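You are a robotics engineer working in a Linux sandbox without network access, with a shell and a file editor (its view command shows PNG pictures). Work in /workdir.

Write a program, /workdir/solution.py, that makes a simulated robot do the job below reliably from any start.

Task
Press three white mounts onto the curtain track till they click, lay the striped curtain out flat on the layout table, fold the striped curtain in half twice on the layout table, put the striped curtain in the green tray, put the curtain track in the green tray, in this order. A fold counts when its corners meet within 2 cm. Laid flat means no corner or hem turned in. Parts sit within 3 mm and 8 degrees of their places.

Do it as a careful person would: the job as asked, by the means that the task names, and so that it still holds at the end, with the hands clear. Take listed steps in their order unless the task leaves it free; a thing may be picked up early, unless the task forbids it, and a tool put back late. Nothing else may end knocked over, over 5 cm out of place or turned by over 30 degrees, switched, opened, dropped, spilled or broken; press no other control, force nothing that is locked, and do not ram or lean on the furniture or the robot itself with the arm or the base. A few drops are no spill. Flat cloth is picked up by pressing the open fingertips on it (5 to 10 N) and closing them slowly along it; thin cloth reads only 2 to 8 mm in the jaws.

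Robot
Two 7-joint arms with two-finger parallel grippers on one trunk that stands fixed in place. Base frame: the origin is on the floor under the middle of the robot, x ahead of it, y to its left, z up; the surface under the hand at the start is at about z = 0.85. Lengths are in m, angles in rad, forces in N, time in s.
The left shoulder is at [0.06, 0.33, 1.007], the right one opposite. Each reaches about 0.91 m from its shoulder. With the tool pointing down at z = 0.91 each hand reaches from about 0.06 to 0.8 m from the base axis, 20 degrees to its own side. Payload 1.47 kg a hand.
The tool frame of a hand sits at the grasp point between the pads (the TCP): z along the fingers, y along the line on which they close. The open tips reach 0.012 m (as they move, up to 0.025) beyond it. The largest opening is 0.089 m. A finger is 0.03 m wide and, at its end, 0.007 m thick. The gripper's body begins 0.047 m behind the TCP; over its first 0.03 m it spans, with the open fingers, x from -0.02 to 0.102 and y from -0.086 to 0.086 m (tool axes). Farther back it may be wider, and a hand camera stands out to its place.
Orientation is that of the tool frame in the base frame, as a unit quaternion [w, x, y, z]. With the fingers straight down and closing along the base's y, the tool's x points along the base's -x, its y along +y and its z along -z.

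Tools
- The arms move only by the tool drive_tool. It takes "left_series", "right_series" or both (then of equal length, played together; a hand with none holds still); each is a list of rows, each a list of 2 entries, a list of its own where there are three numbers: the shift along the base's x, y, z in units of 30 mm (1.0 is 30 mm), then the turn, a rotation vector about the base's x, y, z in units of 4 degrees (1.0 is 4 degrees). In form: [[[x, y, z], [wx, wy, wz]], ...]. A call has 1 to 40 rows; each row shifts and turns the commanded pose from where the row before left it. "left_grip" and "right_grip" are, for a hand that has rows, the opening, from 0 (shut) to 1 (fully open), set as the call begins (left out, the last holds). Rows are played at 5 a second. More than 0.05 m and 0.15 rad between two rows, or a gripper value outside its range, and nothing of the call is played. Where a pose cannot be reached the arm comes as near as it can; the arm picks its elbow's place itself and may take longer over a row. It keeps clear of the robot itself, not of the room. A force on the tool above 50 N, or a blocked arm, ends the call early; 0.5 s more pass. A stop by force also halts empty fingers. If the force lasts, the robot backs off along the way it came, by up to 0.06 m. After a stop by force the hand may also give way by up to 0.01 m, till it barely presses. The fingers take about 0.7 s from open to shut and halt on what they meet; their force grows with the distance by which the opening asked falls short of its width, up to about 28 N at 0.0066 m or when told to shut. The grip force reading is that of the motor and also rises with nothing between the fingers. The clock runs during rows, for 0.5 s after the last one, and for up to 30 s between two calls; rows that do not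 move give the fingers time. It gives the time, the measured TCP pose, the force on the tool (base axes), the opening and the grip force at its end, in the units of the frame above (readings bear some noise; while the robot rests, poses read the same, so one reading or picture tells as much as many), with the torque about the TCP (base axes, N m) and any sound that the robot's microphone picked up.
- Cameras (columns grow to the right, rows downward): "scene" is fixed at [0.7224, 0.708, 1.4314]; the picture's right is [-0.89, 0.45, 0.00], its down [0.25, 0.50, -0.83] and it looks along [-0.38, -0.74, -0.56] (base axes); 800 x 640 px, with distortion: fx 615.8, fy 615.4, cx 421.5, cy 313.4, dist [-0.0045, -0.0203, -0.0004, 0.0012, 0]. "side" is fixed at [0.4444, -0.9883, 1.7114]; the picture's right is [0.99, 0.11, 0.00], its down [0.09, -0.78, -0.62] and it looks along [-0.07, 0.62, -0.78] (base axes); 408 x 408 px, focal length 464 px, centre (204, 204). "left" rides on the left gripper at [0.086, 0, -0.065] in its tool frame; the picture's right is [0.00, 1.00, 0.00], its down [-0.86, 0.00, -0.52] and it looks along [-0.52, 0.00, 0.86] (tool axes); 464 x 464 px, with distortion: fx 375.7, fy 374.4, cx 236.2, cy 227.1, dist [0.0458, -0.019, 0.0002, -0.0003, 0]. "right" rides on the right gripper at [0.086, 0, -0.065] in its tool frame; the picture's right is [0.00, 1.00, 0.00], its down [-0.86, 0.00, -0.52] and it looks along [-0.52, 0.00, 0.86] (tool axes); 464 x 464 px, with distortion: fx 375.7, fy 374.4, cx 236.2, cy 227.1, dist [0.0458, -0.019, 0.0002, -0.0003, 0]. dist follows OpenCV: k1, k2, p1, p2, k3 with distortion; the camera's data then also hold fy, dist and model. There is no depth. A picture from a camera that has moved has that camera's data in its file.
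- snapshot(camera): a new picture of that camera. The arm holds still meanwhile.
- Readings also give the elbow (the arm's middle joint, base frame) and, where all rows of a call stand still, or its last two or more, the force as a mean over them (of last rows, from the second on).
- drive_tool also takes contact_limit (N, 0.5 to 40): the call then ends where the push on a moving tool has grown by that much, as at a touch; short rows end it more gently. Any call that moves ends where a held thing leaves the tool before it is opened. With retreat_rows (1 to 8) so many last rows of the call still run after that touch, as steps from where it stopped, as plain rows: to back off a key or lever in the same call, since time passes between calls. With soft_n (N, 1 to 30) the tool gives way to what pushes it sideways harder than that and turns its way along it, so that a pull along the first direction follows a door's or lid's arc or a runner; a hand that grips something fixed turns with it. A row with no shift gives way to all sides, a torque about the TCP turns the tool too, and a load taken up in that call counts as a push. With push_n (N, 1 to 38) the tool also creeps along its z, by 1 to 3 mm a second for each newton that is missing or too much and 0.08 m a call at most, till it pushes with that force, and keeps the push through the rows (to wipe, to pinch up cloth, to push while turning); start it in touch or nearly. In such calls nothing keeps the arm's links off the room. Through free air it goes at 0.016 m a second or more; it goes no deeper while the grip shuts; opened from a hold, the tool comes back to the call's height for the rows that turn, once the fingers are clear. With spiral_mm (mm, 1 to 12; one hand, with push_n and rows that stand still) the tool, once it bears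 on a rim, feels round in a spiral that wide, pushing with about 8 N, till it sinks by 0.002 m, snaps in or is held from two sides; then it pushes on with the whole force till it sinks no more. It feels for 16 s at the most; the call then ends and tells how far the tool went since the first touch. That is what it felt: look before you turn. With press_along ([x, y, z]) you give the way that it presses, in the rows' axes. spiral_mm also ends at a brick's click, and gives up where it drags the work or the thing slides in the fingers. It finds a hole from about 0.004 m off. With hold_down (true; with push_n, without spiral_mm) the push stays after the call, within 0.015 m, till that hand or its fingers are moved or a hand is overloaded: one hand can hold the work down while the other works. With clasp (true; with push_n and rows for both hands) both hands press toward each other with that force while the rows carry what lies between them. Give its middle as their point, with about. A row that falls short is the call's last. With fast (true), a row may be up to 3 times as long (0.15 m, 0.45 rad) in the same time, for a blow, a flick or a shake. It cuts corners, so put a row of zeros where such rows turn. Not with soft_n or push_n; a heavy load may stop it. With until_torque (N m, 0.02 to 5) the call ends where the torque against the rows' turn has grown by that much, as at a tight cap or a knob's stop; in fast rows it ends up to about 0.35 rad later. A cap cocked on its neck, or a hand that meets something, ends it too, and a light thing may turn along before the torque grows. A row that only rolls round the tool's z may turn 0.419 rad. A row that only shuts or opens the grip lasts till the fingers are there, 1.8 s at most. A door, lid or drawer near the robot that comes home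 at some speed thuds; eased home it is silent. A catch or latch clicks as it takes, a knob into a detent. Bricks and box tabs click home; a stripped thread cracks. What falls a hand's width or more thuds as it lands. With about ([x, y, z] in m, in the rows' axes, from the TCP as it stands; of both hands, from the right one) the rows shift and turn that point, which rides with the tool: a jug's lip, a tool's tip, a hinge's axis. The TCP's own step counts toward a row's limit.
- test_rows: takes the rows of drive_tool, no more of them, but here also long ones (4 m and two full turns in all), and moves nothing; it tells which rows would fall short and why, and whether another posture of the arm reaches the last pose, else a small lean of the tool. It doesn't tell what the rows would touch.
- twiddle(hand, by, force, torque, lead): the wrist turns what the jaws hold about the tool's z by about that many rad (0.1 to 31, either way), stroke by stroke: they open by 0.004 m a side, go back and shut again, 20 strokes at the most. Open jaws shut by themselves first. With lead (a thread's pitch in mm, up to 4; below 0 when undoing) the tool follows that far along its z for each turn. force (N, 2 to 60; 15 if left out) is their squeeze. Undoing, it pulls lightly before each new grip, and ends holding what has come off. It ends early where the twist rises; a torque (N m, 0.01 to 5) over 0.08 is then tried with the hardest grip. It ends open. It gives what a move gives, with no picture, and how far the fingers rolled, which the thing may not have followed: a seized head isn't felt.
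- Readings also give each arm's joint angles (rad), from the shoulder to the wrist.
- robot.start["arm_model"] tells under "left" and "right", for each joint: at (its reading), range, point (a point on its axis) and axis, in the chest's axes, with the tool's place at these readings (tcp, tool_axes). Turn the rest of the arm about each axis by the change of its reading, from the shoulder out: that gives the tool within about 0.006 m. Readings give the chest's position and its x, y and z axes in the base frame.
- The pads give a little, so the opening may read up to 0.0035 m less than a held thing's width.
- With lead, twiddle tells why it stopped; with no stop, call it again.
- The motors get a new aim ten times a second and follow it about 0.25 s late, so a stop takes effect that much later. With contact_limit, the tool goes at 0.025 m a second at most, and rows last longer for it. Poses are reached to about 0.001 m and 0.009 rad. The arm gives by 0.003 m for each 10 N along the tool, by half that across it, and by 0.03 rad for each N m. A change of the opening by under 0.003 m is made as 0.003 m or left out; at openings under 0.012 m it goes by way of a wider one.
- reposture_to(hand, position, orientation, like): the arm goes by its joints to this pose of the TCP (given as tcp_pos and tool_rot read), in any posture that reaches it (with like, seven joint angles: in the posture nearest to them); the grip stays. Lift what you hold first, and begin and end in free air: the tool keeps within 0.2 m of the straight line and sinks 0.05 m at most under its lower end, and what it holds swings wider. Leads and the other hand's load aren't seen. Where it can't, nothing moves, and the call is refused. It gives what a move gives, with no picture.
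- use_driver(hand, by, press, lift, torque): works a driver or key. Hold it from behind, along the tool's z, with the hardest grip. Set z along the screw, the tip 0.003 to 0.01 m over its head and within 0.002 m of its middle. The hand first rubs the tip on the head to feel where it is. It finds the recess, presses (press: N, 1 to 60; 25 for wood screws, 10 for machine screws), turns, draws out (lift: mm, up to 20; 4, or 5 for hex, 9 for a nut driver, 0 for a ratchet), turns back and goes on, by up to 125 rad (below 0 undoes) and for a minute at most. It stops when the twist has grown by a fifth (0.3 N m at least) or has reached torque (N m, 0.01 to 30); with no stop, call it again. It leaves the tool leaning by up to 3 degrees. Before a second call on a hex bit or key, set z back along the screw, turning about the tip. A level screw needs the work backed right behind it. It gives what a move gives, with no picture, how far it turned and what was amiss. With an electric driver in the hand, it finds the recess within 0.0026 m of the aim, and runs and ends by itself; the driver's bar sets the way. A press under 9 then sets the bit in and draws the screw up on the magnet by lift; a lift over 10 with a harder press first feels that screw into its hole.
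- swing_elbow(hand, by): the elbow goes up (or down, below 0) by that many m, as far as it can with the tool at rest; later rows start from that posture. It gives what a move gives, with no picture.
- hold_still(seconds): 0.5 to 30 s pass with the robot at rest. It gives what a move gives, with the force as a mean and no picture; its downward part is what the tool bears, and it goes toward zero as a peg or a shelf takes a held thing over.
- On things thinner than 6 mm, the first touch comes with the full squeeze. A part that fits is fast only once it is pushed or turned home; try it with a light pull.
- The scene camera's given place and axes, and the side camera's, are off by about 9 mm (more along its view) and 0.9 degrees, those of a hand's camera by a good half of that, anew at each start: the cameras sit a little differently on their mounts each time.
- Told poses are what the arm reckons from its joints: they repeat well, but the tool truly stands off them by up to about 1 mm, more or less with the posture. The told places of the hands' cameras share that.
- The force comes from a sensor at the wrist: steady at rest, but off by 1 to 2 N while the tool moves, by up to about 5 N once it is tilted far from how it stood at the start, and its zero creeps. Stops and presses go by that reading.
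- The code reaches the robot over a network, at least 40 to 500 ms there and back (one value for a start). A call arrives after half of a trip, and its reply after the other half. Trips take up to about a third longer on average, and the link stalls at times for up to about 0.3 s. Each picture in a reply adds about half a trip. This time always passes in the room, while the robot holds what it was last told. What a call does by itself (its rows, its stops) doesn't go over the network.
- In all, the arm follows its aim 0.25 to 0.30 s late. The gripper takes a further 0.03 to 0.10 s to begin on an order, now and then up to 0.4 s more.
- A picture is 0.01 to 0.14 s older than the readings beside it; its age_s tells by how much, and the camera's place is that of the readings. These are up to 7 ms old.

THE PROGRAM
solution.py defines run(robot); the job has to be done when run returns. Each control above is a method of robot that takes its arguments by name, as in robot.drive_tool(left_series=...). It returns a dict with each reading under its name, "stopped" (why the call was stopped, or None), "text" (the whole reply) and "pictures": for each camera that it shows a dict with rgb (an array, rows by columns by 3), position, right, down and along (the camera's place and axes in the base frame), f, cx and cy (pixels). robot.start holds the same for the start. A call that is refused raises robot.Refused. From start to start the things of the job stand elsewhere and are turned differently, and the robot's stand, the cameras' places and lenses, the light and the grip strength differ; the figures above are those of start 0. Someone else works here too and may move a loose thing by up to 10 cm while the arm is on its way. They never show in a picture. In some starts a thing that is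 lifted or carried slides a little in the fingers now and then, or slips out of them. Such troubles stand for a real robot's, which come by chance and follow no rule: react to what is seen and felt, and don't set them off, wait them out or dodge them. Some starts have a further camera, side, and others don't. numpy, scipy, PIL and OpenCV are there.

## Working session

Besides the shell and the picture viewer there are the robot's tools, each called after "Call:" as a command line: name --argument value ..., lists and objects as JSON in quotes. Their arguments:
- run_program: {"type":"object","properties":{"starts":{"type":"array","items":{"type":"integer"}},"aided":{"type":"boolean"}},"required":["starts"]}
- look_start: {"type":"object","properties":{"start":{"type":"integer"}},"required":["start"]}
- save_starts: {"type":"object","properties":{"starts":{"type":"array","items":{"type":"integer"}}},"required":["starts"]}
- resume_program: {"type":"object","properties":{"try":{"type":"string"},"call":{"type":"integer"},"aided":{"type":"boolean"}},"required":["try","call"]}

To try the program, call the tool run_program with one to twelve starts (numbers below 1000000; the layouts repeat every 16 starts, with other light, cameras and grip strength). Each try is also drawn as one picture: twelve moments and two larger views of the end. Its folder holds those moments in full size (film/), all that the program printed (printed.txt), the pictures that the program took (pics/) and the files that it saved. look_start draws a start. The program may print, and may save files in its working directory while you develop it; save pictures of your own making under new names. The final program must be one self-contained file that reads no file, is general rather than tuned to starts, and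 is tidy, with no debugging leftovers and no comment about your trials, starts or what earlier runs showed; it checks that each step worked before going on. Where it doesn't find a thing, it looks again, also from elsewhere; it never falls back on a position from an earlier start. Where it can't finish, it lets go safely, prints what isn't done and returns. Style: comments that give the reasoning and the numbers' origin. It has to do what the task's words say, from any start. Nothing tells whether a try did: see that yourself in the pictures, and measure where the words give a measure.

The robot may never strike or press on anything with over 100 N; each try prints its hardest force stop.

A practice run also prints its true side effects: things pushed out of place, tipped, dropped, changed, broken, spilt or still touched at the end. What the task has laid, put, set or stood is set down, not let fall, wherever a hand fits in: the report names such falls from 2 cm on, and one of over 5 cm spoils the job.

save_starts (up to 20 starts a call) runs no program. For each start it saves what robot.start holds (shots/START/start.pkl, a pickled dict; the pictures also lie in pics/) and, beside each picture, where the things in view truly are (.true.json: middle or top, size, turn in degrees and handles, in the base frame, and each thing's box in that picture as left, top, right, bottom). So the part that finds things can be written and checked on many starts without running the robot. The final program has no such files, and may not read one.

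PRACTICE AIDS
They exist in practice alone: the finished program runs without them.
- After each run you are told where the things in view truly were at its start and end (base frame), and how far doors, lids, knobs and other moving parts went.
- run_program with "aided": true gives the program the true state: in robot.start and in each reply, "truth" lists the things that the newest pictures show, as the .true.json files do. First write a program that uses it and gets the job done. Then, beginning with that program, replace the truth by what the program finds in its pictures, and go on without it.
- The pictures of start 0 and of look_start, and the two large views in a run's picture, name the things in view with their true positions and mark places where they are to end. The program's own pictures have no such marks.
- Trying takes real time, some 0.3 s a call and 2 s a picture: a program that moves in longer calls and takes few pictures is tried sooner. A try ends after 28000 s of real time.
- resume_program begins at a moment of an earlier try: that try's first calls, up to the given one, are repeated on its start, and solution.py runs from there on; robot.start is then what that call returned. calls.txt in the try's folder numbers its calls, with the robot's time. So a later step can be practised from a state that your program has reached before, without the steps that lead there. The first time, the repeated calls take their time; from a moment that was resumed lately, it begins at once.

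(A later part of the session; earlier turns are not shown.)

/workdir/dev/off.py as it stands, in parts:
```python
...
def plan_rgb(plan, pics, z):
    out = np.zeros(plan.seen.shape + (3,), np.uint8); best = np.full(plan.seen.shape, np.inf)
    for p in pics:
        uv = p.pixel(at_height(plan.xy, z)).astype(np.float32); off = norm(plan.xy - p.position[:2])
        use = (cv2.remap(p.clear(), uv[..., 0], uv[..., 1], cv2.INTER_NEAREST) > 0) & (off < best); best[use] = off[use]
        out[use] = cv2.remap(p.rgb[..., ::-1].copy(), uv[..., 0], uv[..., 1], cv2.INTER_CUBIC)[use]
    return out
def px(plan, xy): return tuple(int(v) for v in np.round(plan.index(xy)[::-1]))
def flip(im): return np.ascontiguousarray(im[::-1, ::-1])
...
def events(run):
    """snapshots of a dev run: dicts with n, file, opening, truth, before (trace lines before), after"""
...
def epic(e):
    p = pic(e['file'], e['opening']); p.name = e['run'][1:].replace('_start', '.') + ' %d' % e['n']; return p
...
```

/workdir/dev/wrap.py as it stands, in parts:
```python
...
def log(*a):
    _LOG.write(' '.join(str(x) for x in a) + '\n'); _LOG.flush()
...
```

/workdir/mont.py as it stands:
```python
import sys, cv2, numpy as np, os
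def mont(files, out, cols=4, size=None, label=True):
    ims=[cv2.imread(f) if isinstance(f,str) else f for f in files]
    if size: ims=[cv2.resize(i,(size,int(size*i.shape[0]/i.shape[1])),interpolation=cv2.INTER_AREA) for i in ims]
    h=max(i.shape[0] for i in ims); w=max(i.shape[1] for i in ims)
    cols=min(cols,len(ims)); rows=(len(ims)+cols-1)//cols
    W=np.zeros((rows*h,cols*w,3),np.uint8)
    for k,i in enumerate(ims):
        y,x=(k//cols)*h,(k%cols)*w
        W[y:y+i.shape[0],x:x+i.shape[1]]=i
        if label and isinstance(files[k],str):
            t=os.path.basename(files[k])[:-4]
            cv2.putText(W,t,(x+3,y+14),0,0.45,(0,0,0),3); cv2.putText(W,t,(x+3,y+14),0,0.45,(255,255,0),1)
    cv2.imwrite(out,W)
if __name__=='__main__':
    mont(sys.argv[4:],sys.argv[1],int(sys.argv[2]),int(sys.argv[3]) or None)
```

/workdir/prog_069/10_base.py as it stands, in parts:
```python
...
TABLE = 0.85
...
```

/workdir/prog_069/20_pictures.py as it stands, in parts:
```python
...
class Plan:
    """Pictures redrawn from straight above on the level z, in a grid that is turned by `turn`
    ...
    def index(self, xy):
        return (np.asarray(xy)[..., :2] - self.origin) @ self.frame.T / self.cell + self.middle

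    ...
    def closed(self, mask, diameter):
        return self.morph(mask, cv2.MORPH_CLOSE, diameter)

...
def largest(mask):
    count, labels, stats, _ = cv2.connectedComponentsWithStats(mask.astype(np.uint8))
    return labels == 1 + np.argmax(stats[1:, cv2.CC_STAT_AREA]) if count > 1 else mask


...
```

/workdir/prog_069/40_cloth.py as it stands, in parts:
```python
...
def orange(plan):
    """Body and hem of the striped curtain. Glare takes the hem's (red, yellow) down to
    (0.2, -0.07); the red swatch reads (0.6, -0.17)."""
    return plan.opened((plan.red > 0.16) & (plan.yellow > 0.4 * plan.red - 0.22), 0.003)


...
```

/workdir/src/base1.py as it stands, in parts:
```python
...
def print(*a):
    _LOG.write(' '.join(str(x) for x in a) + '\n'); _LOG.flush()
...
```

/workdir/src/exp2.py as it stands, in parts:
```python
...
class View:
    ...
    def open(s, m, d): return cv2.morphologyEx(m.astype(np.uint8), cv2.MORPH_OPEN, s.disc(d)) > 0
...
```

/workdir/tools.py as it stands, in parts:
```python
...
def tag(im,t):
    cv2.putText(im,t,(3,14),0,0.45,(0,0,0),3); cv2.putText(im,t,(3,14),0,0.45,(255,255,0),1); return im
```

```bash
cd /workdir/dev; cat f7.py w1.py; python3 f7.py 074; python3 w1.py 074
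```

```text
# F1 regression data: shear of the laid cloth, crease line relative to the true corners, result
import sys, re, ast, glob, math, numpy as np
np.set_printoptions(legacy='1.25', precision=3, suppress=True)
I = lambda v: str(np.round(v).astype(int).tolist()).replace(' ', '')
rows = []
for run in sys.argv[1:]:
  for f in sorted(glob.glob(f'/workdir/runs/{run}_start*/log.txt')):
    on = False; rec = []
    for l in open(f):
        if l.startswith('> fold 0'): on = True; rec.append(dict(first=None, hands=None, ws=None))
        elif l.startswith('> look'): on = False
        if not on: continue
        r = rec[-1]
        if l.startswith('['):
            cur = {h: (np.array(ast.literal_eval(p)) * 1000, float(w) * 1000) for h, p, w in re.findall(r'\| ([lr]) (\[[^\]]*\]) F\[[^\]]*\] w([\d.]+)', l)}
            if r['hands'] is None and len(cur) == 2 and cur['l'][0][2] < 885: r['hands'] = cur
            if len(cur) == 2 and cur['l'][0][2] > 950 and r['ws'] is None: r['ws'] = [cur[h][1] for h in 'lr']
        if l.startswith('   T curtain'):
            c = np.array(ast.literal_eval(l[l.index('[['):l.index(']]') + 2]))[:, :2] * 1000
            if r['first'] is None: r['first'] = c
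            r['last'] = c
    for r in rec:
        if r['ws'] is None: continue
        c, e = r['first'], r['last']
        o = np.argsort(c[:, 0]); near = sorted(o[:2], key=lambda i: -c[i, 1]); far = sorted(o[2:], key=lambda i: -c[i, 1])
        long = (c[far] - c[near]).mean(0); short = (c[near[0]] - c[near[1]] + c[far[0]] - c[far[1]]) / 2
        if np.linalg.norm(long) < 380: continue
        g = math.atan2(-short[0], short[1]) - math.atan2(long[1], long[0])
        L, R = r['hands']['l'][0][:2], r['hands']['r'][0][:2]
        cr = math.atan2(-(L - R)[0], (L - R)[1]) - math.atan2(-short[0], short[1])
        off = ((L + R) / 2 - c.mean(0)) @ long / np.linalg.norm(long)
        dl, dr = e[far[0]] - e[near[0]], e[far[1]] - e[near[1]]
        print(f.split('/')[-2].replace('_start', '.'), 'near', near, 'len', I([np.linalg.norm(c[far[k]] - c[near[k]]) for k in (0, 1)]), 'wid', I([np.linalg.norm(c[s[0]] - c[s[1]]) for s in (near, far)]), 'gamma %.3f crease %.3f off %.1f' % (g, cr, off), 'w', I(r['ws']), 'far-near L', I(dl), 'R', I(dr))
        rows.append([g, cr, off, (dl + dr)[1] / 2, (dl - dr)[0], (dl + dr)[0] / 2, (dl - dr)[1]])
rows = np.array(rows); print('mean', rows.mean(0), 'sd', rows.std(0))
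for k, name in ((3, 'yshift'), (4, 'xdiff'), (5, 'xmean'), (6, 'ydiff')):
    A = np.c_[rows[:, :3], np.ones(len(rows))]; co = np.linalg.lstsq(A, rows[:, k], rcond=None)[0]; print(name, co, 'res %.1f' % (rows[:, k] - A @ co).std())
# time course of the corners during the tow, in the packet's frame
import sys, re, ast, glob, numpy as np
np.set_printoptions(legacy='1.25')
I = lambda v: str(np.round(v).astype(int).tolist()).replace(' ', '')
for run in sys.argv[1:]:
  for f in sorted(glob.glob(f'/workdir/runs/{run}_start*/log.txt')):
    on = False; out = []; flip = None
    for l in open(f):
        if l.startswith('> tow'): on = True
        if l.startswith(('GAPS tray', '> look')) and out: break
        if not on: continue
        if l.startswith('['): cur = {h: (np.array(ast.literal_eval(p)) * 1000, ast.literal_eval(F), float(w) * 1000) for h, p, F, w in re.findall(r'\| ([lr]) (\[[^\]]*\]) F(\[[^\]]*\]) w([\d.]+)', l)}
        if l.startswith('   T curtain'):
            c = np.array(ast.literal_eval(l[l.index('[['):l.index(']]') + 2])) * 1000
            if flip is None: flip = c[3, 2] > c[1, 2]; c0 = None
            if flip: c = np.roll(c, 2, 0)
            d = c[1:] - c[0]
            if 'r' in cur: out.append((cur['r'], d, c[0]))
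    print(f.split('/')[-2])
    last = None
    for (p, F, w), d, c in out:
        if last is None or abs(d - last).max() > 1.5 or w < 12 and lw > 12: print('    hand', I(p), 'w%.1f' % w, 'F', I(F), 'c0', I(c), *[I(x) for x in d]); last = d
        lw = w
074.56 near [1, 2] len [406,415] wid [329,332] gamma -0.016 crease -0.003 off -3.7 w [2,2] far-near L [1,13] R [-1,4]
074.57 near [3, 0] len [409,411] wid [328,324] gamma 0.009 crease -0.005 off -1.5 w [2,2] far-near L [5,7] R [-1,2]
074.58 near [1, 2] len [401,412] wid [328,328] gamma -0.006 crease -0.008 off -1.8 w [2,2] far-near L [2,8] R [1,2]
074.59 near [1, 2] len [401,413] wid [329,330] gamma -0.020 crease -0.007 off -2.1 w [2,2] far-near L [3,12] R [1,7]
074.60 near [1, 2] len [401,410] wid [328,330] gamma -0.023 crease -0.004 off 2.8 w [2,2] far-near L [1,13] R [-1,9]
074.61 near [1, 2] len [392,413] wid [327,319] gamma 0.018 crease -0.017 off 4.8 w [2,2] far-near L [8,13] R [2,6]
074.62 near [1, 2] len [396,414] wid [325,332] gamma -0.013 crease -0.023 off -0.1 w [2,2] far-near L [3,13] R [-1,5]
074.63 near [1, 2] len [395,415] wid [327,330] gamma -0.031 crease -0.008 off -3.3 w [2,2] far-near L [-9,6] R [1,0]
074.64 near [1, 2] len [399,410] wid [329,329] gamma -0.018 crease -0.013 off -2.6 w [2,2] far-near L [2,12] R [-1,6]
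074.65 near [1, 2] len [405,411] wid [326,333] gamma -0.019 crease -0.004 off 1.4 w [2,2] far-near L [0,13] R [0,5]
074.66 near [1, 2] len [402,410] wid [328,328] gamma -0.007 crease -0.012 off 0.5 w [2,2] far-near L [2,8] R [-4,4]
mean [-0.011 -0.01  -0.506  7.636  2.     0.636  6.182] sd [0.014 0.006 2.547 2.441 4.285 2.112 1.585]
yshift [-65.981 -26.84    0.612   6.93 ] res 2.0
xdiff [197.649 -41.2     0.206   3.976] res 3.0
xmean [108.789 -13.882   0.131   1.818] res 1.3
ydiff [  3.227 -56.607  -0.125   5.61 ] res 1.5
074_start56
    hand [386,-145,946] w39.8 F [0,0,0] c0 [297,28,854] [-6,-15,2] [-3,-5,-3] [3,2,-3]
    hand [386,-130,877] w9.0 F [0,-2,7] c0 [298,26,854] [-6,-16,2] [-3,-5,-3] [3,2,-3]
    hand [387,-125,877] w3.5 F [0,-2,8] c0 [297,29,854] [-5,-18,2] [-3,-6,-3] [4,2,-3]
    hand [412,-187,973] w3.1 F [0,0,0] c0 [306,-113,854] [1,-19,2] [-1,-6,-3] [3,3,-2]
    hand [436,-420,976] w3.1 F [0,0,0] c0 [346,-323,858] [-4,-20,2] [-4,-6,-3] [2,1,-3]
074_start57
074_start58
    hand [502,38,945] w40.0 F [0,0,0] c0 [333,-51,853] [14,-9,0] [4,-5,-2] [-4,2,-2]
    hand [488,38,877] w10.8 F [1,0,6] c0 [334,-50,852] [16,-9,1] [3,-5,-1] [-4,2,-1]
    hand [480,37,880] w2.9 F [0,0,0] c0 [334,-52,853] [16,-7,0] [3,-4,-2] [-5,3,-2]
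    hand [485,-572,895] w2.9 F [-1,0,0] c0 [411,-412,856] [-11,-20,0] [-2,4,-1] [2,5,-1]
074_start59
    hand [432,-144,945] w39.8 F [0,0,0] c0 [347,28,856] [-8,-14,0] [-7,-5,-5] [1,3,-5]
    hand [432,-123,877] w10.1 F [0,-2,8] c0 [348,28,856] [-8,-14,0] [-7,-4,-5] [1,4,-5]
    hand [458,-266,974] w9.7 F [0,0,-1] c0 [347,-185,855] [1,-26,2] [-5,-8,-4] [0,4,-4]
    hand [484,-570,975] w9.7 F [0,0,0] c0 [384,-459,859] [-2,-31,1] [-6,-11,-4] [2,3,-4]
    hand [484,-618,896] w9.7 F [0,0,0] c0 [385,-458,860] [-5,-30,0] [-6,-10,-5] [2,4,-4]
074_start60
    hand [337,-126,945] w39.5 F [0,0,0] c0 [250,46,854] [-7,-14,-1] [-4,-6,-3] [4,3,-2]
    hand [338,-110,877] w9.2 F [-1,-2,8] c0 [249,43,854] [-7,-15,-2] [-4,-5,-3] [4,3,-2]
    hand [338,-105,877] w2.8 F [-1,-2,7] c0 [249,43,854] [-7,-17,-1] [-4,-5,-3] [4,3,-2]
    hand [362,-284,974] w2.8 F [0,0,0] c0 [281,-190,854] [-6,-18,-1] [-4,-7,-3] [4,2,-2]
074_start61
    hand [446,38,946] w39.7 F [0,0,0] c0 [277,-51,853] [15,-7,0] [8,-18,-2] [-1,-7,-2]
    hand [431,38,877] w7.7 F [2,0,7] c0 [279,-51,853] [15,-8,0] [7,-18,-2] [-1,-7,-2]
    hand [480,-115,975] w1.5 F [0,0,0] c0 [358,-40,853] [5,-35,1] [-13,-14,-2] [-7,-1,-2]
    hand [435,-520,976] w1.9 F [0,0,0] c0 [359,-387,856] [-10,-40,3] [-19,-11,-1] [-6,1,-1]
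074_start62
    hand [432,-143,945] w39.7 F [0,0,0] c0 [346,28,854] [-7,-15,4] [-6,-4,-3] [1,3,-3]
    hand [433,-128,877] w8.8 F [1,0,7] c0 [346,27,854] [-7,-15,4] [-6,-4,-3] [1,4,-3]
    hand [459,-213,1001] w2.7 F [1,0,0] c0 [373,-148,854] [1,-13,3] [-6,-5,-3] [1,3,-3]
    hand [484,-471,1000] w2.7 F [1,0,-2] c0 [404,-388,858] [10,-4,2] [-7,-5,-3] [0,2,-3]
    hand [484,-521,895] w2.7 F [0,0,0] c0 [405,-383,858] [9,-6,3] [-8,-4,-3] [0,3,-3]
074_start63
    hand [385,-128,945] w39.5 F [0,0,0] c0 [300,45,860] [-1,-15,4] [-16,-16,-9] [-5,-2,-9]
    hand [384,-112,878] w10.1 F [-2,-2,8] c0 [297,44,860] [-1,-16,4] [-14,-16,-9] [-3,-1,-9]
    hand [413,-178,985] w2.1 F [0,0,0] c0 [314,-99,860] [10,-18,4] [-4,-23,-9] [-3,-3,-9]
    hand [436,-419,1000] w2.1 F [0,0,0] c0 [354,-321,863] [15,-23,4] [11,-25,-8] [-1,-1,-8]
    hand [436,-469,895] w59.7 F [0,0,0] c0 [350,-303,862] [15,-24,7] [10,-27,-7] [0,-2,-7]
074_start64
    hand [404,38,945] w39.6 F [0,-1,0] c0 [233,-50,852] [14,-7,0] [6,0,-1] [-2,4,0]
    hand [389,38,878] w9.2 F [2,-1,6] c0 [236,-50,852] [16,-7,0] [5,0,-1] [-3,4,0]
    hand [449,-159,999] w2.7 F [-1,-1,0] c0 [363,-93,853] [-4,-16,0] [1,-6,-2] [4,3,-1]
    hand [387,-619,1001] w2.7 F [-1,0,0] c0 [314,-534,857] [-6,-15,0] [2,1,-2] [4,4,-1]
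074_start65
    hand [387,-144,946] w40.2 F [0,0,0] c0 [301,28,854] [-8,-14,-2] [-5,-3,-3] [3,2,-2]
    hand [387,-129,877] w11.7 F [0,-2,7] c0 [301,28,854] [-8,-16,-2] [-5,-3,-3] [3,2,-2]
    hand [436,-519,894] w2.7 F [0,0,0] c0 [368,-375,859] [-14,-21,-4] [-1,1,-4] [5,1,-3]
    hand [436,-519,894] w60.1 F [0,0,0] c0 [368,-372,859] [-12,-17,-4] [-1,1,-4] [5,1,-3]
074_start66
    hand [341,-125,945] w40.0 F [1,0,-1] c0 [250,45,853] [-6,-13,-1] [-3,-4,-2] [2,6,-1]
    hand [341,-111,877] w11.2 F [0,-3,8] c0 [251,43,853] [-6,-13,-2] [-3,-4,-2] [2,6,-1]
    hand [383,-471,1000] w2.9 F [0,0,-1] c0 [341,-362,858] [-12,-11,-2] [-4,-5,-3] [5,3,-1]
    hand [382,-522,895] w2.9 F [0,0,0] c0 [341,-362,857] [-13,-11,-2] [-3,-6,-2] [6,2,1]
    hand [382,-522,895] w59.5 F [0,0,0] c0 [343,-362,857] [-13,-9,-2] [-3,-8,-2] [6,1,1]
074_start67
```

```bash
cd /workdir/dev; cat pk.py off.py; sed -n 1,40p cv.py; grep -n "checked\|snaps" ../runs/069_start47/log.txt | tail -22 | cut -c1-100
```

```text
# pk.py run... : close views of the packet after F2 and in the tray
from off import *
ims = []; W = int(os.environ.get('W', 350))
for run in runs(*sys.argv[1:]):
    ev = events(run); sel = [e for e in ev if e['stage'] == 'checked' and e['curtain'] is not None and np.ptp(e['curtain'][:, :2], axis=0).max() < 0.08]
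    for e in sel[:1]:
        p = epic(e); pl = Plan([p], TABLE + 0.004, 0.003, p.position[:2], 0.3); c = pl.xy[largest(pl.closed(orange(pl), 0.03))]; c = (c.min(0) + c.max(0)) / 2
        pl = Plan([p], TABLE + 0.005, 0.25 / W, c, 0.125); im = plan_rgb(pl, [p], TABLE + 0.005)
        for q, col in zip(e['curtain'], [(255, 0, 0), (0, 255, 0), (255, 0, 255), (255, 255, 0)]): cv2.circle(im, px(pl, q[:2]), 2, col, -1)
        ims.append(tag(flip(im), p.name))
mont(ims, '/workdir/view/m.png', 1400 // W)
# offline helpers: load saved pictures as Picture objects
import sys, glob, os, json, re, pickle, time, ast
sys.path.insert(0, '/workdir')
for _f in sorted(glob.glob('/workdir/prog/*.py')): exec(compile(open(_f).read(), _f, 'exec'))
def log(*a):
    if os.environ.get('V'): print(*a)
from tools import load, tag, highs
from mont import mont
def tool_of(d):
    r, dn, al = (np.array(d[k], float) for k in ('right', 'down', 'along'))
    x = -0.857 * dn - 0.515 * al; z = -0.515 * dn + 0.857 * al
    p = d['position'] - 0.086 * x + 0.065 * z
    n = math.hypot(z[0], z[1]); lean = z[:2] / max(n, 1e-9) * math.atan2(n, -z[2])
    F = Pose(p, 0, lean).axes().T @ np.array([x, r, z]).T
    return Pose(p, -math.atan2(F[1, 0], F[0, 0]), lean)
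def hand_of(f): return 'right' if 'right' in os.path.basename(f) else 'left'
def handpics(run): return [f for f in sorted(glob.glob(f'/workdir/runs/{run}/pics/*.png')) if re.search('left|right', os.path.basename(f))]
_cal = {}
def cal(run):
    p = f'/workdir/runs/{run}/cal.pkl'
    if not os.path.exists(p):
        shots = [(hand_of(f), Picture(load(f), tool_of(load(f)), OPEN)) for f in (handpics(run)[:8] if run < '007' else handpics(run)[2:10])]
        pickle.dump(camera_errors(shots), open(p, 'wb'))
    return pickle.load(open(p, 'rb'))
def pic(f, opening=OPEN):
    run = f.split('/')[-3]; d = load(f); P = Picture(d, tool_of(d), opening, cal(run)[hand_of(f)]); P.rgb = d['rgb']; P.name = run[2:].replace('_start', '.') + ' ' + os.path.basename(f)[:5]
    return P
def plan_rgb(plan, pics, z):
    out = np.zeros(plan.seen.shape + (3,), np.uint8); best = np.full(plan.seen.shape, np.inf)
    for p in pics:
        uv = p.pixel(at_height(plan.xy, z)).astype(np.float32); off = norm(plan.xy - p.position[:2])
        use = (cv2.remap(p.clear(), uv[..., 0], uv[..., 1], cv2.INTER_NEAREST) > 0) & (off < best); best[use] = off[use]
        out[use] = cv2.remap(p.rgb[..., ::-1].copy(), uv[..., 0], uv[..., 1], cv2.INTER_CUBIC)[use]
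    return out
def px(plan, xy): return tuple(int(v) for v in np.round(plan.index(xy)[::-1]))
def flip(im): return np.ascontiguousarray(im[::-1, ::-1])
def truth(n):
    T = {}
    for f in glob.glob(f'/workdir/shots/{n % 16}/pics/*.true.json'):
        d = json.load(open(f)); d = d if isinstance(d, list) else d.get('things', d)
        for t in d: T[(t['name'], str(t.get('centre', t.get('top'))))] = t
    return list(T.values())

def events(run):
    """snapshots of a dev run: dicts with n, file, opening, truth, before (trace lines before), after"""
    files = [f for f in handpics(run) if not os.path.basename(f).startswith('000')]; out = []; w = {'l': OPEN, 'r': OPEN}; stage = []; cur = None
    for l in open(f'/workdir/runs/{run}/log.txt'):
        m = re.match(r'\[(\d+) (\w+)', l)
        if m:
            cur = None
            for h in ('left', 'right'):
                g = re.search(h + r"_grip': ([\d.]+)", l)
                if g: w[h[0]] = float(g.group(1)) * OPEN
            for h, v in re.findall(r'\| ([lr]) \[[^\]]*\] F\[[^\]]*\] w([\d.]+)', l): w[h] = float(v)
            if m.group(2) == 'snaps' and 'scene' not in l:
                f = files[len(out)]; cur = dict(n=int(m.group(1)), file=f, opening=w[hand_of(f)[0]], after=[], stage=stage[-1] if stage else '', run=run, mounts=[], track=None, curtain=None); out.append(cur)
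        elif l.startswith('   J'): pass
        elif l.startswith('   T curtain'):
            if cur: cur['curtain'] = np.array(ast.literal_eval(l[l.index('[['):l.index(']]') + 2]))
        elif l.startswith('   T'):
            for name, c, y, t in re.findall(r'(track|mount) (\[[^\]]*\]) y(\S+) t(\d+)', l) if cur else []:
                v = (np.array(ast.literal_eval(c)), math.radians(float(y)), int(t))
                if name == 'track': cur['track'] = v
                else: cur['mounts'].append(v)
        else:
            if l.startswith('>') and not l.startswith('> find'): stage.append(l.split()[1])
            if cur: cur['after'].append(l.strip())
    return out
def epic(e):
    p = pic(e['file'], e['opening']); p.name = e['run'][1:].replace('_start', '.') + ' %d' % e['n']; return p
def runs(*prefixes): return [os.path.basename(r) for p in prefixes for r in sorted(glob.glob(f'/workdir/runs/{p}_start*'), key=lambda r: int(r.split('start')[-1]))]
def nums(l): return np.array([float(x) for x in re.findall(r'-?\d+\.\d*(?:e-?\d+)?', l)])
# cv.py size run:n,n ... : top views of the curtain with true corners
from off import *
ims = []; half = float(sys.argv[1]); W = int(os.environ.get('W', 280))
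for spec in sys.argv[2:]:
    run, ns = spec.split(':'); a, b = run.split('.'); run = f'{int(a):03d}_start{b}'; ev = {e['n']: e for e in events(run)}
    for n in ns.split(','):
        e = ev[min(k for k in ev if k >= int(n))]; p = epic(e)
        pl = Plan([p], TABLE + 0.002, 0.003, p.position[:2], 0.4); c = pl.xy[largest(pl.closed(orange(pl), 0.03))]; c = (c.min(0) + c.max(0)) / 2
        pl = Plan([p], TABLE + 0.003, 2 * half / W, c, half); im = plan_rgb(pl, [p], TABLE + 0.003)
        if e['curtain'] is not None:
            for q, col in zip(e['curtain'], [(255, 0, 0), (0, 255, 0), (255, 0, 255), (255, 255, 0)]): cv2.circle(im, px(pl, q[:2]), 2, col, -1)
        ims.append(tag(flip(im), p.name))
mont(ims, '/workdir/view/m.png', 1400 // W)
755:[181 snaps  {'camera': 'left'} t=355 real 2]  
759:> checked 1
764:[183 snaps  {'camera': 'left'} t=358 real 1]  
836:[200 snaps  {'camera': 'left'} t=385 real 2]  
904:[216 snaps  {'camera': 'left'} t=419 real 2]  
908:> checked 2
913:[218 snaps  {'camera': 'left'} t=423 real 1]  
921:[220 snaps  {'camera': 'right'} t=426 real 2]  
930:[222 snaps  {'camera': 'right'} t=428 real 1]  
937:[224 snaps  {'camera': 'left'} t=432 real 1]  
940:[225 snaps  {'camera': 'right'} t=432 real 1]  
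947:[227 snaps  {'camera': 'right'} t=436 real 1]  
956:[229 snaps  {'camera': 'right'} t=438 real 1]  
963:[231 snaps  {'camera': 'left'} t=442 real 1]  
966:[232 snaps  {'camera': 'right'} t=442 real 1]  
973:[234 snaps  {'camera': 'right'} t=445 real 1]  
1043:[250 snaps  {'camera': 'right'} t=472 real 2]  
1051:[252 snaps  {'camera': 'right'} t=475 real 1]  
1060:[254 snaps  {'camera': 'right'} t=477 real 1]  
1070:[256 snaps  {'camera': 'right'} t=479 real 1]  
1082:[259 snaps  {'camera': 'right'} t=485 real 1]  
1127:[270 snaps  {'camera': 'right'} t=505 real 2]  
```

```bash
cd /workdir/dev; cat > p1.py <<'EOF'
# p1.py run... : flat view before F1, and view after F1, F2
from off import *
ims = []; W = int(os.environ.get('W', 460))
for run in sys.argv[1:]:
    a, b = run.split('.'); run = f'{int(a):03d}_start{b}'
    ev = events(run)
    flat = [e for e in ev if any(l.startswith('> fold 0') for l in e['after'])][:1]
    sel = flat + [e for e in ev if e['stage'] == 'checked'][:1] + [e for e in ev if e['stage'] == 'checked' and e['curtain'] is not None and np.ptp(e['curtain'][:, :2], axis=0).max() < 0.08][:1]
    for e, half in zip(sel, (0.23, 0.18, 0.125)):
        p = epic(e); pl = Plan([p], TABLE + 0.004, 0.003, p.position[:2], 0.4); c = pl.xy[largest(pl.closed(orange(pl), 0.03))]; c = (c.min(0) + c.max(0)) / 2
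        pl = Plan([p], TABLE + 0.003, 2 * half / W, c, half); im = plan_rgb(pl, [p], TABLE + 0.003)
        for q, col in zip(e['curtain'], [(255, 0, 0), (0, 255, 0), (255, 0, 255), (255, 255, 0)]): cv2.circle(im, px(pl, q[:2]), 2, col, -1)
        ims.append(tag(flip(im), p.name))
mont(ims, '/workdir/view/m.png', 3)
EOF
python3 p1.py 69.47 69.44 69.48
```

```text
(no output)
```

View /workdir/view/m.png

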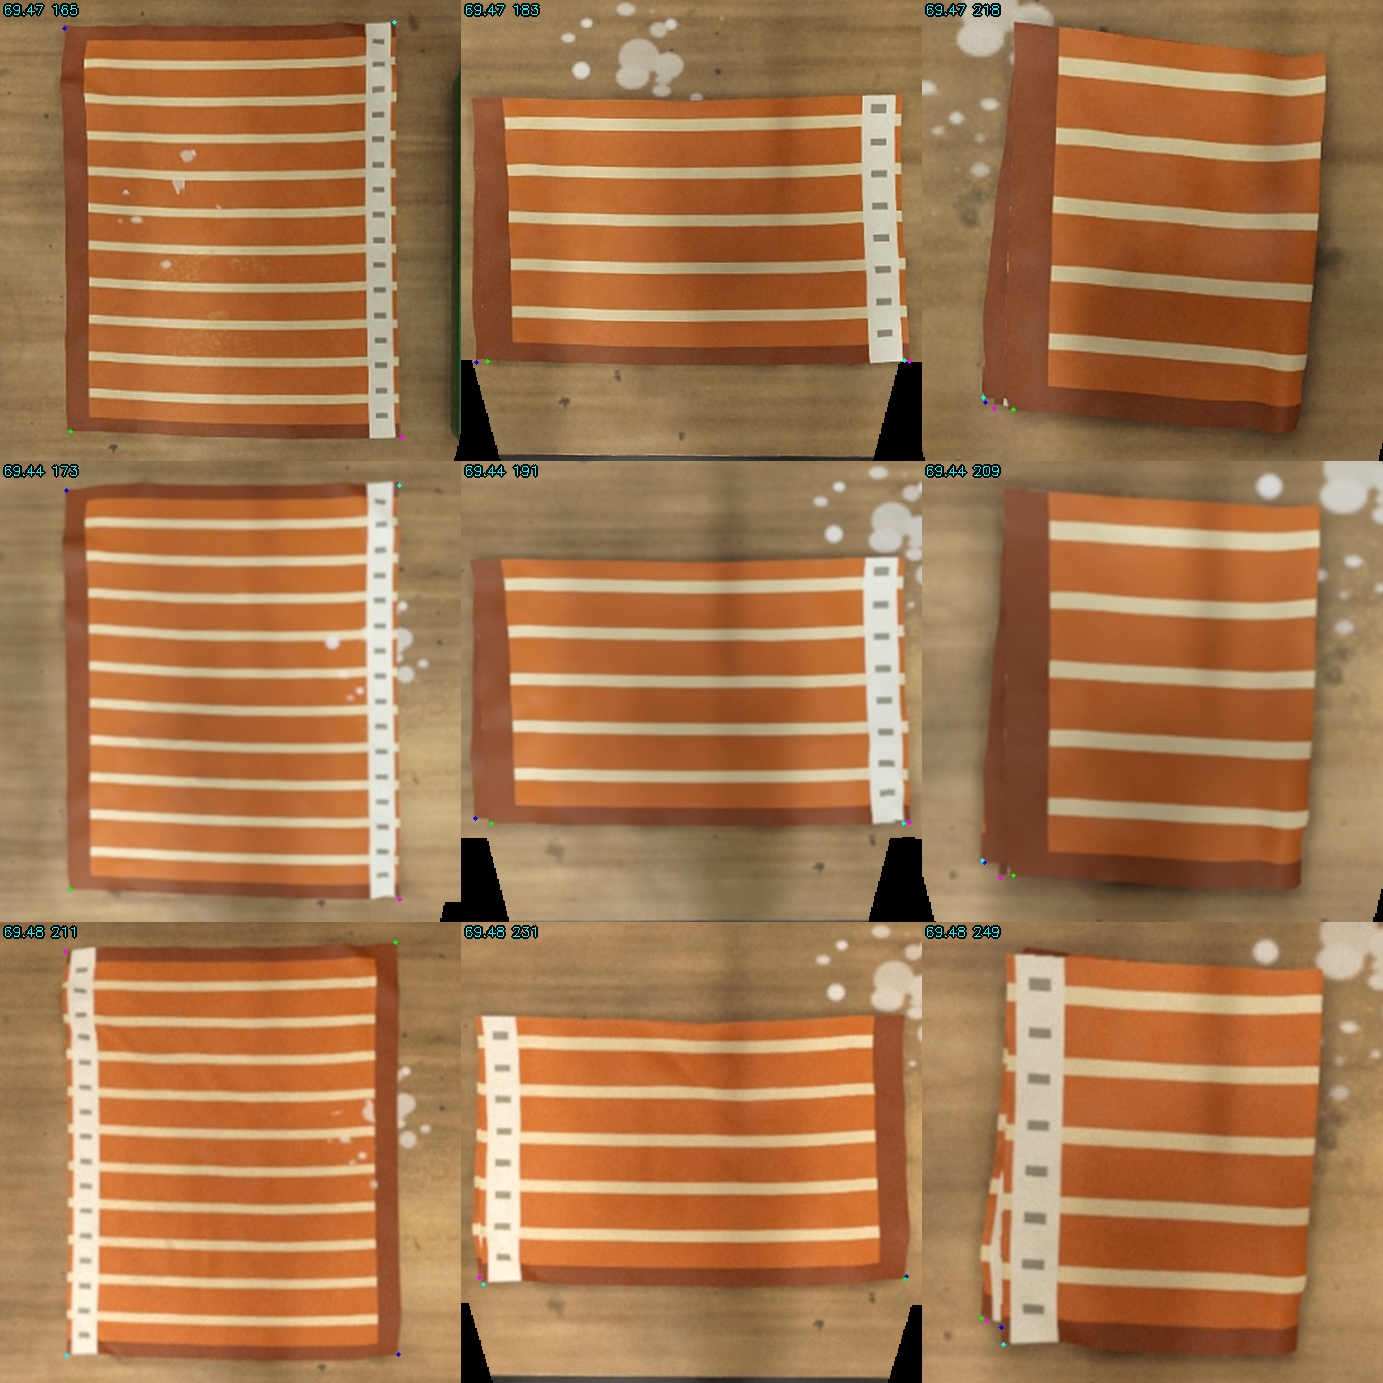

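```bash
cd /workdir/dev; cat > w3.py <<'EOF'
# time course of corners through the last lay and F1
import sys, re, ast, glob, numpy as np
np.set_printoptions(legacy='1.25')
I = lambda v: str(np.round(v).astype(int).tolist()).replace(' ', '')
for run in sys.argv[1:]:
  for f in sorted(glob.glob(f'/workdir/runs/{run}*/log.txt')):
    print(f.split('/')[-2]); on = False; last = None; cur = {}
    for l in open(f):
        if l.startswith('> lay '): on = True
        if l.startswith('> lay\n'): on = True
        if l.startswith('GAPS F1'): break
        if not on: continue
        if l.startswith('>'): print(l.strip()[:40])
        if l.startswith('['): cur = {h: (np.array(ast.literal_eval(p)) * 1000, ast.literal_eval(F), float(w) * 1000) for h, p, F, w in re.findall(r'\| ([lr]) (\[[^\]]*\]) F(\[[^\]]*\]) w([\d.]+)', l)}
        if l.startswith('   T curtain'):
            c = np.array(ast.literal_eval(l[l.index('[['):l.index(']]') + 2])) * 1000
            if last is None or abs(c - last).max() > 2.5: print('   ', *[I(x) for x in c], '|', *[h + I(v[0]) for h, v in cur.items()]); last = c
EOF
python3 w3.py 074_start56 074_start65 | cut -c1-150
```

```text
074_start56
> lay
> pinch
    [335,218,851] [316,78,851] [447,-146,856] [608,61,851] |
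    [339,211,850] [316,78,851] [447,-146,856] [598,61,851] | l[348,199,876] r[567,62,876]
    [343,202,850] [316,78,851] [447,-146,856] [588,61,851] | l[349,195,876] r[562,61,877]
    [353,194,869] [316,78,851] [447,-146,855] [578,61,851] | l[351,191,876] r[557,61,876]
    [356,187,871] [316,78,851] [447,-146,855] [569,61,851] | l[354,186,876] r[551,62,876]
    [355,188,875] [316,78,851] [447,-146,855] [565,61,851] | l[352,186,880] r[549,62,879]
    [158,107,1277] [126,117,882] [153,-190,888] [166,-111,1222] | l[158,111,1282]
    [157,134,1277] [147,130,881] [172,-181,877] [169,-135,1224] | l[157,137,1282]
    [157,132,1207] [141,130,811] [178,-180,808] [169,-135,1154] | l[157,135,1212]
    [636,132,890] [249,155,853] [240,-172,854] [621,-139,855] | l[633,134,895] r[614,-133,895]
> spread
    [637,134,875] [249,155,853] [240,-172,854] [626,-147,851] | l[634,136,880] r[614,-135,879]
    [638,133,871] [249,155,853] [240,-172,854] [626,-148,851] | l[635,135,876] r[614,-135,876]
    [651,144,868] [249,155,853] [240,-172,854] [640,-160,851] | l[640,142,876] r[621,-142,876]
    [658,151,859] [249,155,853] [240,-172,854] [655,-173,851] | l[648,150,875] r[629,-148,875]
    [659,155,851] [256,148,853] [249,-181,854] [666,-181,850] | l[654,158,872] r[636,-155,872]
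    [662,153,851] [256,148,853] [249,-181,854] [664,-179,854] |
> look
> fold 0 0
> pinch
    [662,153,851] [261,148,853] [255,-183,854] [660,-180,854] | l[457,134,876] r[454,-159,876]
    [660,153,851] [265,148,853] [259,-184,853] [655,-181,854] | l[456,134,876] r[453,-159,877]
    [653,153,851] [269,147,853] [264,-184,854] [651,-182,854] | l[456,135,876] r[453,-160,876]
    [652,152,851] [271,147,853] [265,-184,854] [648,-182,854] | l[456,135,876] r[454,-160,876]
    [650,151,851] [269,146,853] [265,-183,854] [645,-181,854] | l[456,136,881] r[451,-161,879]
    [188,165,872] [169,155,871] [179,-171,873] [185,-165,873] | l[157,148,1089] r[157,-147,1090]
    [172,166,801] [154,157,802] [164,-170,801] [170,-164,801] | l[157,147,1020] r[157,-147,1019]
    [279,171,852] [278,159,854] [272,-170,856] [271,-166,851] | l[462,147,889] r[461,-147,888]
> look
074_start65
> lay
> pinch
    [334,191,851] [320,49,851] [441,-210,851] [623,29,851] |
    [337,185,851] [320,49,851] [441,-210,851] [614,29,851] | l[344,172,876] r[582,25,876]
    [342,174,850] [320,49,851] [441,-210,851] [604,27,851] | l[346,168,876] r[576,24,876]
    [346,160,867] [320,49,850] [441,-210,851] [590,25,851] | l[348,163,875] r[570,23,876]
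    [348,158,871] [320,49,851] [441,-210,851] [585,24,851] | l[350,159,876] r[566,23,876]
    [346,158,875] [320,49,851] [441,-210,851] [582,23,851] | l[349,160,880] r[564,22,878]
    [158,125,1278] [164,108,875] [175,-207,894] [166,-120,1222] | l[158,121,1282] r[157,-120,1265]
    [157,142,1278] [153,105,878] [154,-203,891] [168,-137,1222] | l[157,138,1282] r[157,-138,1263]
    [157,139,1208] [151,107,808] [161,-204,821] [168,-136,1153] | l[157,135,1213] r[157,-136,1194]
    [632,139,891] [252,151,851] [244,-175,860] [623,-142,853] | l[635,136,895] r[617,-136,895]
> spread
    [631,139,875] [252,151,851] [244,-175,860] [628,-149,851] | l[634,137,879] r[615,-136,879]
    [631,139,872] [252,151,851] [244,-175,860] [629,-150,851] | l[634,136,876] r[616,-136,876]
    [643,153,870] [252,151,851] [244,-175,860] [640,-163,851] | l[640,143,876] r[623,-143,876]
    [649,160,861] [252,151,851] [244,-175,860] [655,-177,851] | l[648,151,875] r[629,-149,875]
    [657,156,851] [252,151,851] [244,-175,860] [655,-177,853] | l[654,158,872] r[637,-158,872]
> look
> fold 0 0
> pinch
    [658,156,851] [258,153,851] [248,-177,859] [652,-178,854] | l[457,136,876] r[452,-156,876]
    [655,154,851] [262,151,851] [253,-178,859] [647,-179,854] | l[457,136,876] r[451,-157,876]
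    [649,154,851] [267,151,851] [257,-178,859] [642,-179,854] | l[457,136,876] r[451,-157,876]
    [646,155,851] [267,151,851] [259,-179,860] [641,-178,855] | l[455,138,881] r[449,-157,880]
    [175,168,875] [161,155,872] [165,-170,871] [177,-161,874] | l[157,147,1090] r[158,-146,1091]
    [166,168,806] [152,156,803] [153,-170,801] [166,-161,802] | l[156,146,1021] r[157,-146,1020]
    [277,168,851] [276,155,852] [275,-173,858] [275,-168,851] | l[464,147,889] r[463,-147,889]
> look
```

```bash
cd /workdir/dev; sed -e 's/short = (c\[near\[0\]\] - c\[near\[1\]\] + c\[far\[0\]\] - c\[far\[1\]\]) \/ 2/short = c[near[0]] - c[near[1]]/' f7.py > f8.py; python3 f8.py 065 066 067 069 074 | cut -c1-150
```

```text
065.13 near [1, 2] len [407,406] wid [324,330] gamma -0.036 crease 0.000 off 3.2 w [2,2] far-near L [1,15] R [2,8]
065.14 near [1, 2] len [396,413] wid [327,325] gamma -0.042 crease -0.000 off 3.4 w [2,2] far-near L [2,14] R [2,10]
065.16 near [1, 2] len [397,412] wid [325,327] gamma -0.038 crease 0.031 off -0.0 w [2,2] far-near L [0,8] R [3,3]
065.17 near [1, 2] len [404,412] wid [326,329] gamma -0.029 crease 0.025 off 3.1 w [2,2] far-near L [1,0] R [25,-3]
065.18 near [1, 2] len [401,410] wid [328,328] gamma -0.026 crease 0.000 off 2.4 w [2,2] far-near L [3,9] R [1,7]
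065.20 near [1, 2] len [404,411] wid [325,320] gamma -0.030 crease -0.002 off 2.9 w [2,2] far-near L [4,11] R [-1,9]
065.22 near [1, 2] len [403,413] wid [330,320] gamma -0.041 crease 0.004 off 1.6 w [2,2] far-near L [3,10] R [1,12]
065.24 near [1, 2] len [404,407] wid [325,326] gamma -0.046 crease 0.006 off 2.2 w [2,2] far-near L [2,14] R [3,11]
065.26 near [1, 2] len [398,412] wid [326,330] gamma -0.034 crease 0.029 off 0.2 w [2,2] far-near L [-13,8] R [0,-5]
065.3 near [1, 2] len [404,407] wid [329,324] gamma -0.039 crease -0.005 off 0.8 w [2,2] far-near L [4,16] R [2,13]
066.14 near [1, 2] len [406,413] wid [327,328] gamma -0.046 crease 0.012 off 1.1 w [2,2] far-near L [0,14] R [2,9]
066.17 near [1, 2] len [401,408] wid [325,326] gamma -0.036 crease -0.005 off 4.5 w [2,2] far-near L [4,11] R [2,11]
066.18 near [1, 2] len [402,410] wid [328,329] gamma -0.022 crease -0.006 off 1.7 w [2,2] far-near L [3,12] R [-3,8]
066.20 near [1, 2] len [405,414] wid [326,326] gamma -0.036 crease -0.002 off 2.1 w [2,2] far-near L [3,13] R [-1,8]
066.22 near [1, 2] len [409,406] wid [324,325] gamma -0.036 crease -0.004 off 1.3 w [2,2] far-near L [2,15] R [1,12]
066.24 near [1, 2] len [395,409] wid [324,324] gamma -0.068 crease 0.019 off 1.4 w [2,2] far-near L [-4,17] R [3,10]
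066.25 near [1, 2] len [400,412] wid [326,328] gamma -0.026 crease -0.015 off 3.7 w [2,2] far-near L [6,10] R [-1,7]
066.26 near [1, 2] len [403,408] wid [324,327] gamma -0.025 crease -0.010 off 0.1 w [2,2] far-near L [3,14] R [-4,6]
066.7 near [1, 2] len [402,409] wid [325,324] gamma -0.049 crease 0.003 off 1.7 w [2,2] far-near L [3,14] R [1,13]
067.32 near [1, 2] len [404,414] wid [325,330] gamma -0.039 crease 0.004 off 0.1 w [2,2] far-near L [2,15] R [1,8]
067.33 near [1, 2] len [401,409] wid [327,322] gamma -0.044 crease 0.000 off 0.9 w [2,2] far-near L [6,15] R [0,13]
067.34 near [1, 2] len [405,410] wid [328,329] gamma -0.004 crease -0.000 off 0.1 w [2,2] far-near L [2,3] R [-2,0]
067.36 near [1, 2] len [402,405] wid [327,313] gamma -0.051 crease -0.000 off 3.1 w [2,2] far-near L [3,10] R [2,12]
067.38 near [1, 2] len [405,409] wid [329,321] gamma -0.044 crease -0.006 off 2.2 w [2,2] far-near L [4,13] R [2,16]
067.40 near [1, 2] len [405,408] wid [328,322] gamma -0.040 crease 0.012 off -0.4 w [2,2] far-near L [2,11] R [3,11]
067.41 near [1, 2] len [404,412] wid [330,327] gamma -0.038 crease 0.002 off 3.0 w [2,2] far-near L [3,12] R [3,12]
067.42 near [1, 2] len [402,411] wid [326,330] gamma -0.036 crease -0.003 off 2.1 w [2,2] far-near L [1,14] R [-1,8]
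067.43 near [1, 2] len [400,402] wid [325,319] gamma -0.048 crease 0.001 off 5.7 w [2,2] far-near L [8,11] R [4,14]
069.44 near [1, 2] len [399,414] wid [329,333] gamma -0.035 crease 0.010 off 2.9 w [2,2] far-near L [4,13] R [-1,5]
069.46 near [1, 2] len [405,413] wid [324,327] gamma -0.023 crease 0.007 off 0.1 w [2,2] far-near L [3,9] R [1,2]
069.47 near [1, 2] len [403,415] wid [331,330] gamma -0.034 crease 0.005 off 1.1 w [2,2] far-near L [-1,9] R [1,4]
069.48 near [3, 0] len [404,412] wid [332,330] gamma -0.002 crease -0.012 off 1.5 w [2,2] far-near L [5,3] R [-2,1]
069.49 near [1, 2] len [400,414] wid [326,332] gamma -0.029 crease 0.006 off 2.3 w [2,2] far-near L [1,11] R [-1,2]
069.50 near [1, 2] len [400,412] wid [326,330] gamma -0.026 crease -0.003 off 2.2 w [2,2] far-near L [3,11] R [-5,4]
069.51 near [3, 0] len [400,416] wid [334,330] gamma -0.013 crease -0.005 off 2.6 w [2,2] far-near L [4,1] R [3,2]
069.52 near [1, 2] len [401,415] wid [326,330] gamma -0.039 crease 0.007 off 1.5 w [2,2] far-near L [3,12] R [0,6]
069.54 near [3, 0] len [404,406] wid [333,329] gamma 0.004 crease -0.023 off 0.3 w [2,2] far-near L [4,7] R [-4,2]
069.55 near [1, 2] len [387,413] wid [323,328] gamma -0.033 crease 0.000 off 4.9 w [2,2] far-near L [6,13] R [-1,6]
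074.56 near [1, 2] len [406,415] wid [329,332] gamma -0.030 crease 0.011 off -3.7 w [2,2] far-near L [1,13] R [-1,4]
074.57 near [3, 0] len [409,411] wid [328,324] gamma 0.006 crease -0.002 off -1.5 w [2,2] far-near L [5,7] R [-1,2]
074.58 near [1, 2] len [401,412] wid [328,328] gamma -0.023 crease 0.008 off -1.8 w [2,2] far-near L [2,8] R [1,2]
074.59 near [1, 2] len [401,413] wid [329,330] gamma -0.038 crease 0.011 off -2.1 w [2,2] far-near L [3,12] R [1,7]
074.60 near [1, 2] len [401,410] wid [328,330] gamma -0.037 crease 0.009 off 2.8 w [2,2] far-near L [1,13] R [-1,9]
074.61 near [1, 2] len [392,413] wid [327,319] gamma -0.014 crease 0.015 off 4.8 w [2,2] far-near L [8,13] R [2,6]
074.62 near [1, 2] len [396,414] wid [325,332] gamma -0.041 crease 0.004 off -0.1 w [2,2] far-near L [3,13] R [-1,5]
074.63 near [1, 2] len [395,415] wid [327,330] gamma -0.062 crease 0.022 off -3.3 w [2,2] far-near L [-9,6] R [1,0]
074.64 near [1, 2] len [399,410] wid [329,329] gamma -0.035 crease 0.003 off -2.6 w [2,2] far-near L [2,12] R [-1,6]
074.65 near [1, 2] len [405,411] wid [326,333] gamma -0.028 crease 0.005 off 1.4 w [2,2] far-near L [0,13] R [0,5]
074.66 near [1, 2] len [402,410] wid [328,328] gamma -0.020 crease 0.001 off 0.5 w [2,2] far-near L [2,8] R [-4,4]
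mean [-0.033  0.003  1.392  8.806  1.449  1.48   4.265] sd [0.014 0.01  2.013 3.796 5.533 2.569 3.367]
yshift [-213.262 -202.294    0.154    2.336] res 2.4
xdiff [  36.666 -368.715   -0.139    4.098] res 3.8
xmean [22.46  33.184  0.624  1.229] res 2.3
ydiff [ 62.807 132.712  -0.402   6.417] res 2.9
```

```bash
cd /workdir/dev; cat > w4.py <<'EOF'
# time course of corners through F2, relative to corner 0, in the frame of the hands' line (u: far hand -> near hand)
import sys, re, ast, glob, numpy as np
np.set_printoptions(legacy='1.25')
I = lambda v: str(np.round(v).astype(int).tolist()).replace(' ', '')
for run in sys.argv[1:]:
  for f in sorted(glob.glob(f'/workdir/runs/{run}*/log.txt')):
    print(f.split('/')[-2]); on = False; last = None; cur = {}
    for l in open(f):
        if l.startswith('GAPS F1'): on = True
        if l.startswith('GAPS F2'): break
        if not on: continue
        if l.startswith('['): cur = {h: (np.array(ast.literal_eval(p)) * 1000, ast.literal_eval(F), float(w) * 1000) for h, p, F, w in re.findall(r'\| ([lr]) (\[[^\]]*\]) F(\[[^\]]*\]) w([\d.]+)', l)}
        if l.startswith('   T curtain'):
            c = np.array(ast.literal_eval(l[l.index('[['):l.index(']]') + 2])) * 1000
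            if last is None or abs(c - last).max() > 1.5: print('   ', 'B', I(c[0]), 'A-B', I(c[1] - c[0]), 'C', I(c[3]), 'D-C', I(c[2] - c[3]), '|', *[h + I(v[0]) + ' w%.1f' % v[2] for h, v in cur.items()]); last = c
EOF
python3 w4.py 074_start56 074_start65 074_start59 074_start64 | cut -c1-170
```

```text
074_start56
    B [279,171,852] A-B [-1,-13,2] C [271,-166,851] D-C [1,-4,5] |
    B [278,169,852] A-B [0,-12,2] C [271,-151,851] D-C [1,-4,5] | l[464,5,875] w43.3 r[288,10,875] w44.5
    B [280,171,852] A-B [0,-12,2] C [275,-138,851] D-C [1,-4,5] | l[464,13,876] w27.3 r[289,17,877] w30.0
    B [278,169,852] A-B [0,-12,2] C [276,-128,851] D-C [0,-2,4] | l[464,21,876] w14.8 r[290,24,877] w13.3
    B [277,170,852] A-B [0,-12,2] C [281,-120,851] D-C [-2,1,5] | l[463,28,876] w2.7 r[291,30,877] w3.1
    B [153,29,875] A-B [-11,-7,18] C [155,33,873] D-C [6,-3,4] | l[158,206,1053] w2.7 r[157,34,1054] w3.1
    B [150,29,804] A-B [-12,-7,19] C [152,33,802] D-C [6,-2,4] | l[157,206,983] w2.7 r[157,34,983] w3.1
    B [297,28,853] A-B [-7,-15,3] C [300,30,851] D-C [-6,-8,0] | l[473,-117,889] w2.7 r[301,-117,889] w3.1
074_start65
    B [276,168,851] A-B [0,-13,1] C [275,-168,851] D-C [0,-5,7] |
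    B [279,168,851] A-B [-1,-13,1] C [275,-153,851] D-C [-1,-5,7] | l[464,4,875] w43.7 r[288,7,875] w43.7
    B [280,170,851] A-B [-1,-13,1] C [277,-138,851] D-C [-1,-6,7] | l[464,12,876] w28.1 r[288,14,877] w28.5
    B [278,168,851] A-B [-1,-13,1] C [280,-129,851] D-C [-1,-3,6] | l[463,20,876] w13.7 r[289,20,877] w14.0
    B [279,170,851] A-B [-1,-14,1] C [286,-124,851] D-C [-3,0,6] | l[462,28,876] w2.7 r[291,27,876] w3.5
    B [279,171,851] A-B [-1,-14,1] C [289,-126,851] D-C [-3,0,7] | l[462,30,879] w2.7 r[289,27,880] w3.5
    B [154,32,874] A-B [-4,-8,18] C [154,36,873] D-C [9,-7,1] | l[156,207,1052] w2.7
    B [153,33,804] A-B [-2,-8,18] C [154,38,803] D-C [8,-8,1] | l[157,206,984] w2.7
    B [301,28,854] A-B [-8,-15,-2] C [304,30,852] D-C [-8,-5,-1] | l[474,-117,889] w2.7 r[302,-117,890] w3.5
074_start59
    B [327,171,854] A-B [-3,-12,2] C [317,-163,851] D-C [-1,-7,1] |
    B [328,167,853] A-B [-3,-11,3] C [318,-150,851] D-C [-2,-7,1] | l[508,4,876] w41.3 r[331,10,875] w43.7
    B [328,168,854] A-B [-3,-12,2] C [318,-135,851] D-C [-1,-6,1] | l[507,13,877] w28.9 r[332,17,876] w27.7
    B [324,168,854] A-B [-2,-11,1] C [323,-125,851] D-C [-2,-4,2] | l[507,22,877] w13.3 r[334,24,877] w12.9
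    B [326,169,853] A-B [-3,-10,2] C [326,-119,851] D-C [-4,0,2] | l[508,27,877] w3.9 r[335,31,876] w3.1
    B [326,171,853] A-B [-3,-11,2] C [327,-121,851] D-C [-4,0,2] | l[506,30,879] w3.9 r[334,31,881] w3.1
    B [206,32,876] A-B [-13,-8,17] C [208,35,873] D-C [6,-2,2] | l[203,207,1054] w3.9 r[204,34,1053] w3.1
    B [199,31,806] A-B [-13,-8,17] C [201,35,803] D-C [6,-2,2] | l[203,205,984] w3.9 r[202,34,983] w3.1
    B [346,28,855] A-B [-8,-14,1] C [348,30,851] D-C [-8,-7,0] | l[519,-117,889] w3.5 r[348,-117,889] w3.1
074_start64
    B [229,167,851] A-B [-2,-12,1] C [227,-167,851] D-C [1,-6,1] |
    B [229,165,851] A-B [-1,-12,1] C [225,-151,851] D-C [1,-7,1] | l[414,3,875] w43.6 r[238,8,875] w42.3
    B [229,165,851] A-B [-1,-12,1] C [228,-139,851] D-C [1,-6,1] | l[414,11,877] w28.1 r[239,13,877] w28.4
    B [228,165,851] A-B [-2,-12,1] C [231,-127,851] D-C [0,-4,1] | l[414,20,877] w13.6 r[239,21,877] w13.6
    B [227,167,851] A-B [-1,-12,1] C [236,-122,851] D-C [-2,0,0] | l[413,27,876] w3.6 r[241,27,876] w3.2
    B [227,168,851] A-B [-2,-12,1] C [238,-124,851] D-C [-2,0,0] | l[411,30,880] w3.6 r[240,27,882] w3.2
    B [111,-49,877] A-B [-12,-7,15] C [110,-46,875] D-C [2,1,1] | l[110,126,1054] w3.6 r[109,-46,1054] w3.2
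    B [116,-48,807] A-B [-10,-7,15] C [116,-46,804] D-C [2,1,2] | l[108,127,983] w3.6 r[110,-46,983] w3.2
    B [234,-51,852] A-B [13,-6,1] C [232,-47,852] D-C [7,-3,-1] | l[378,126,890] w3.6 r[378,-46,889] w3.2
```

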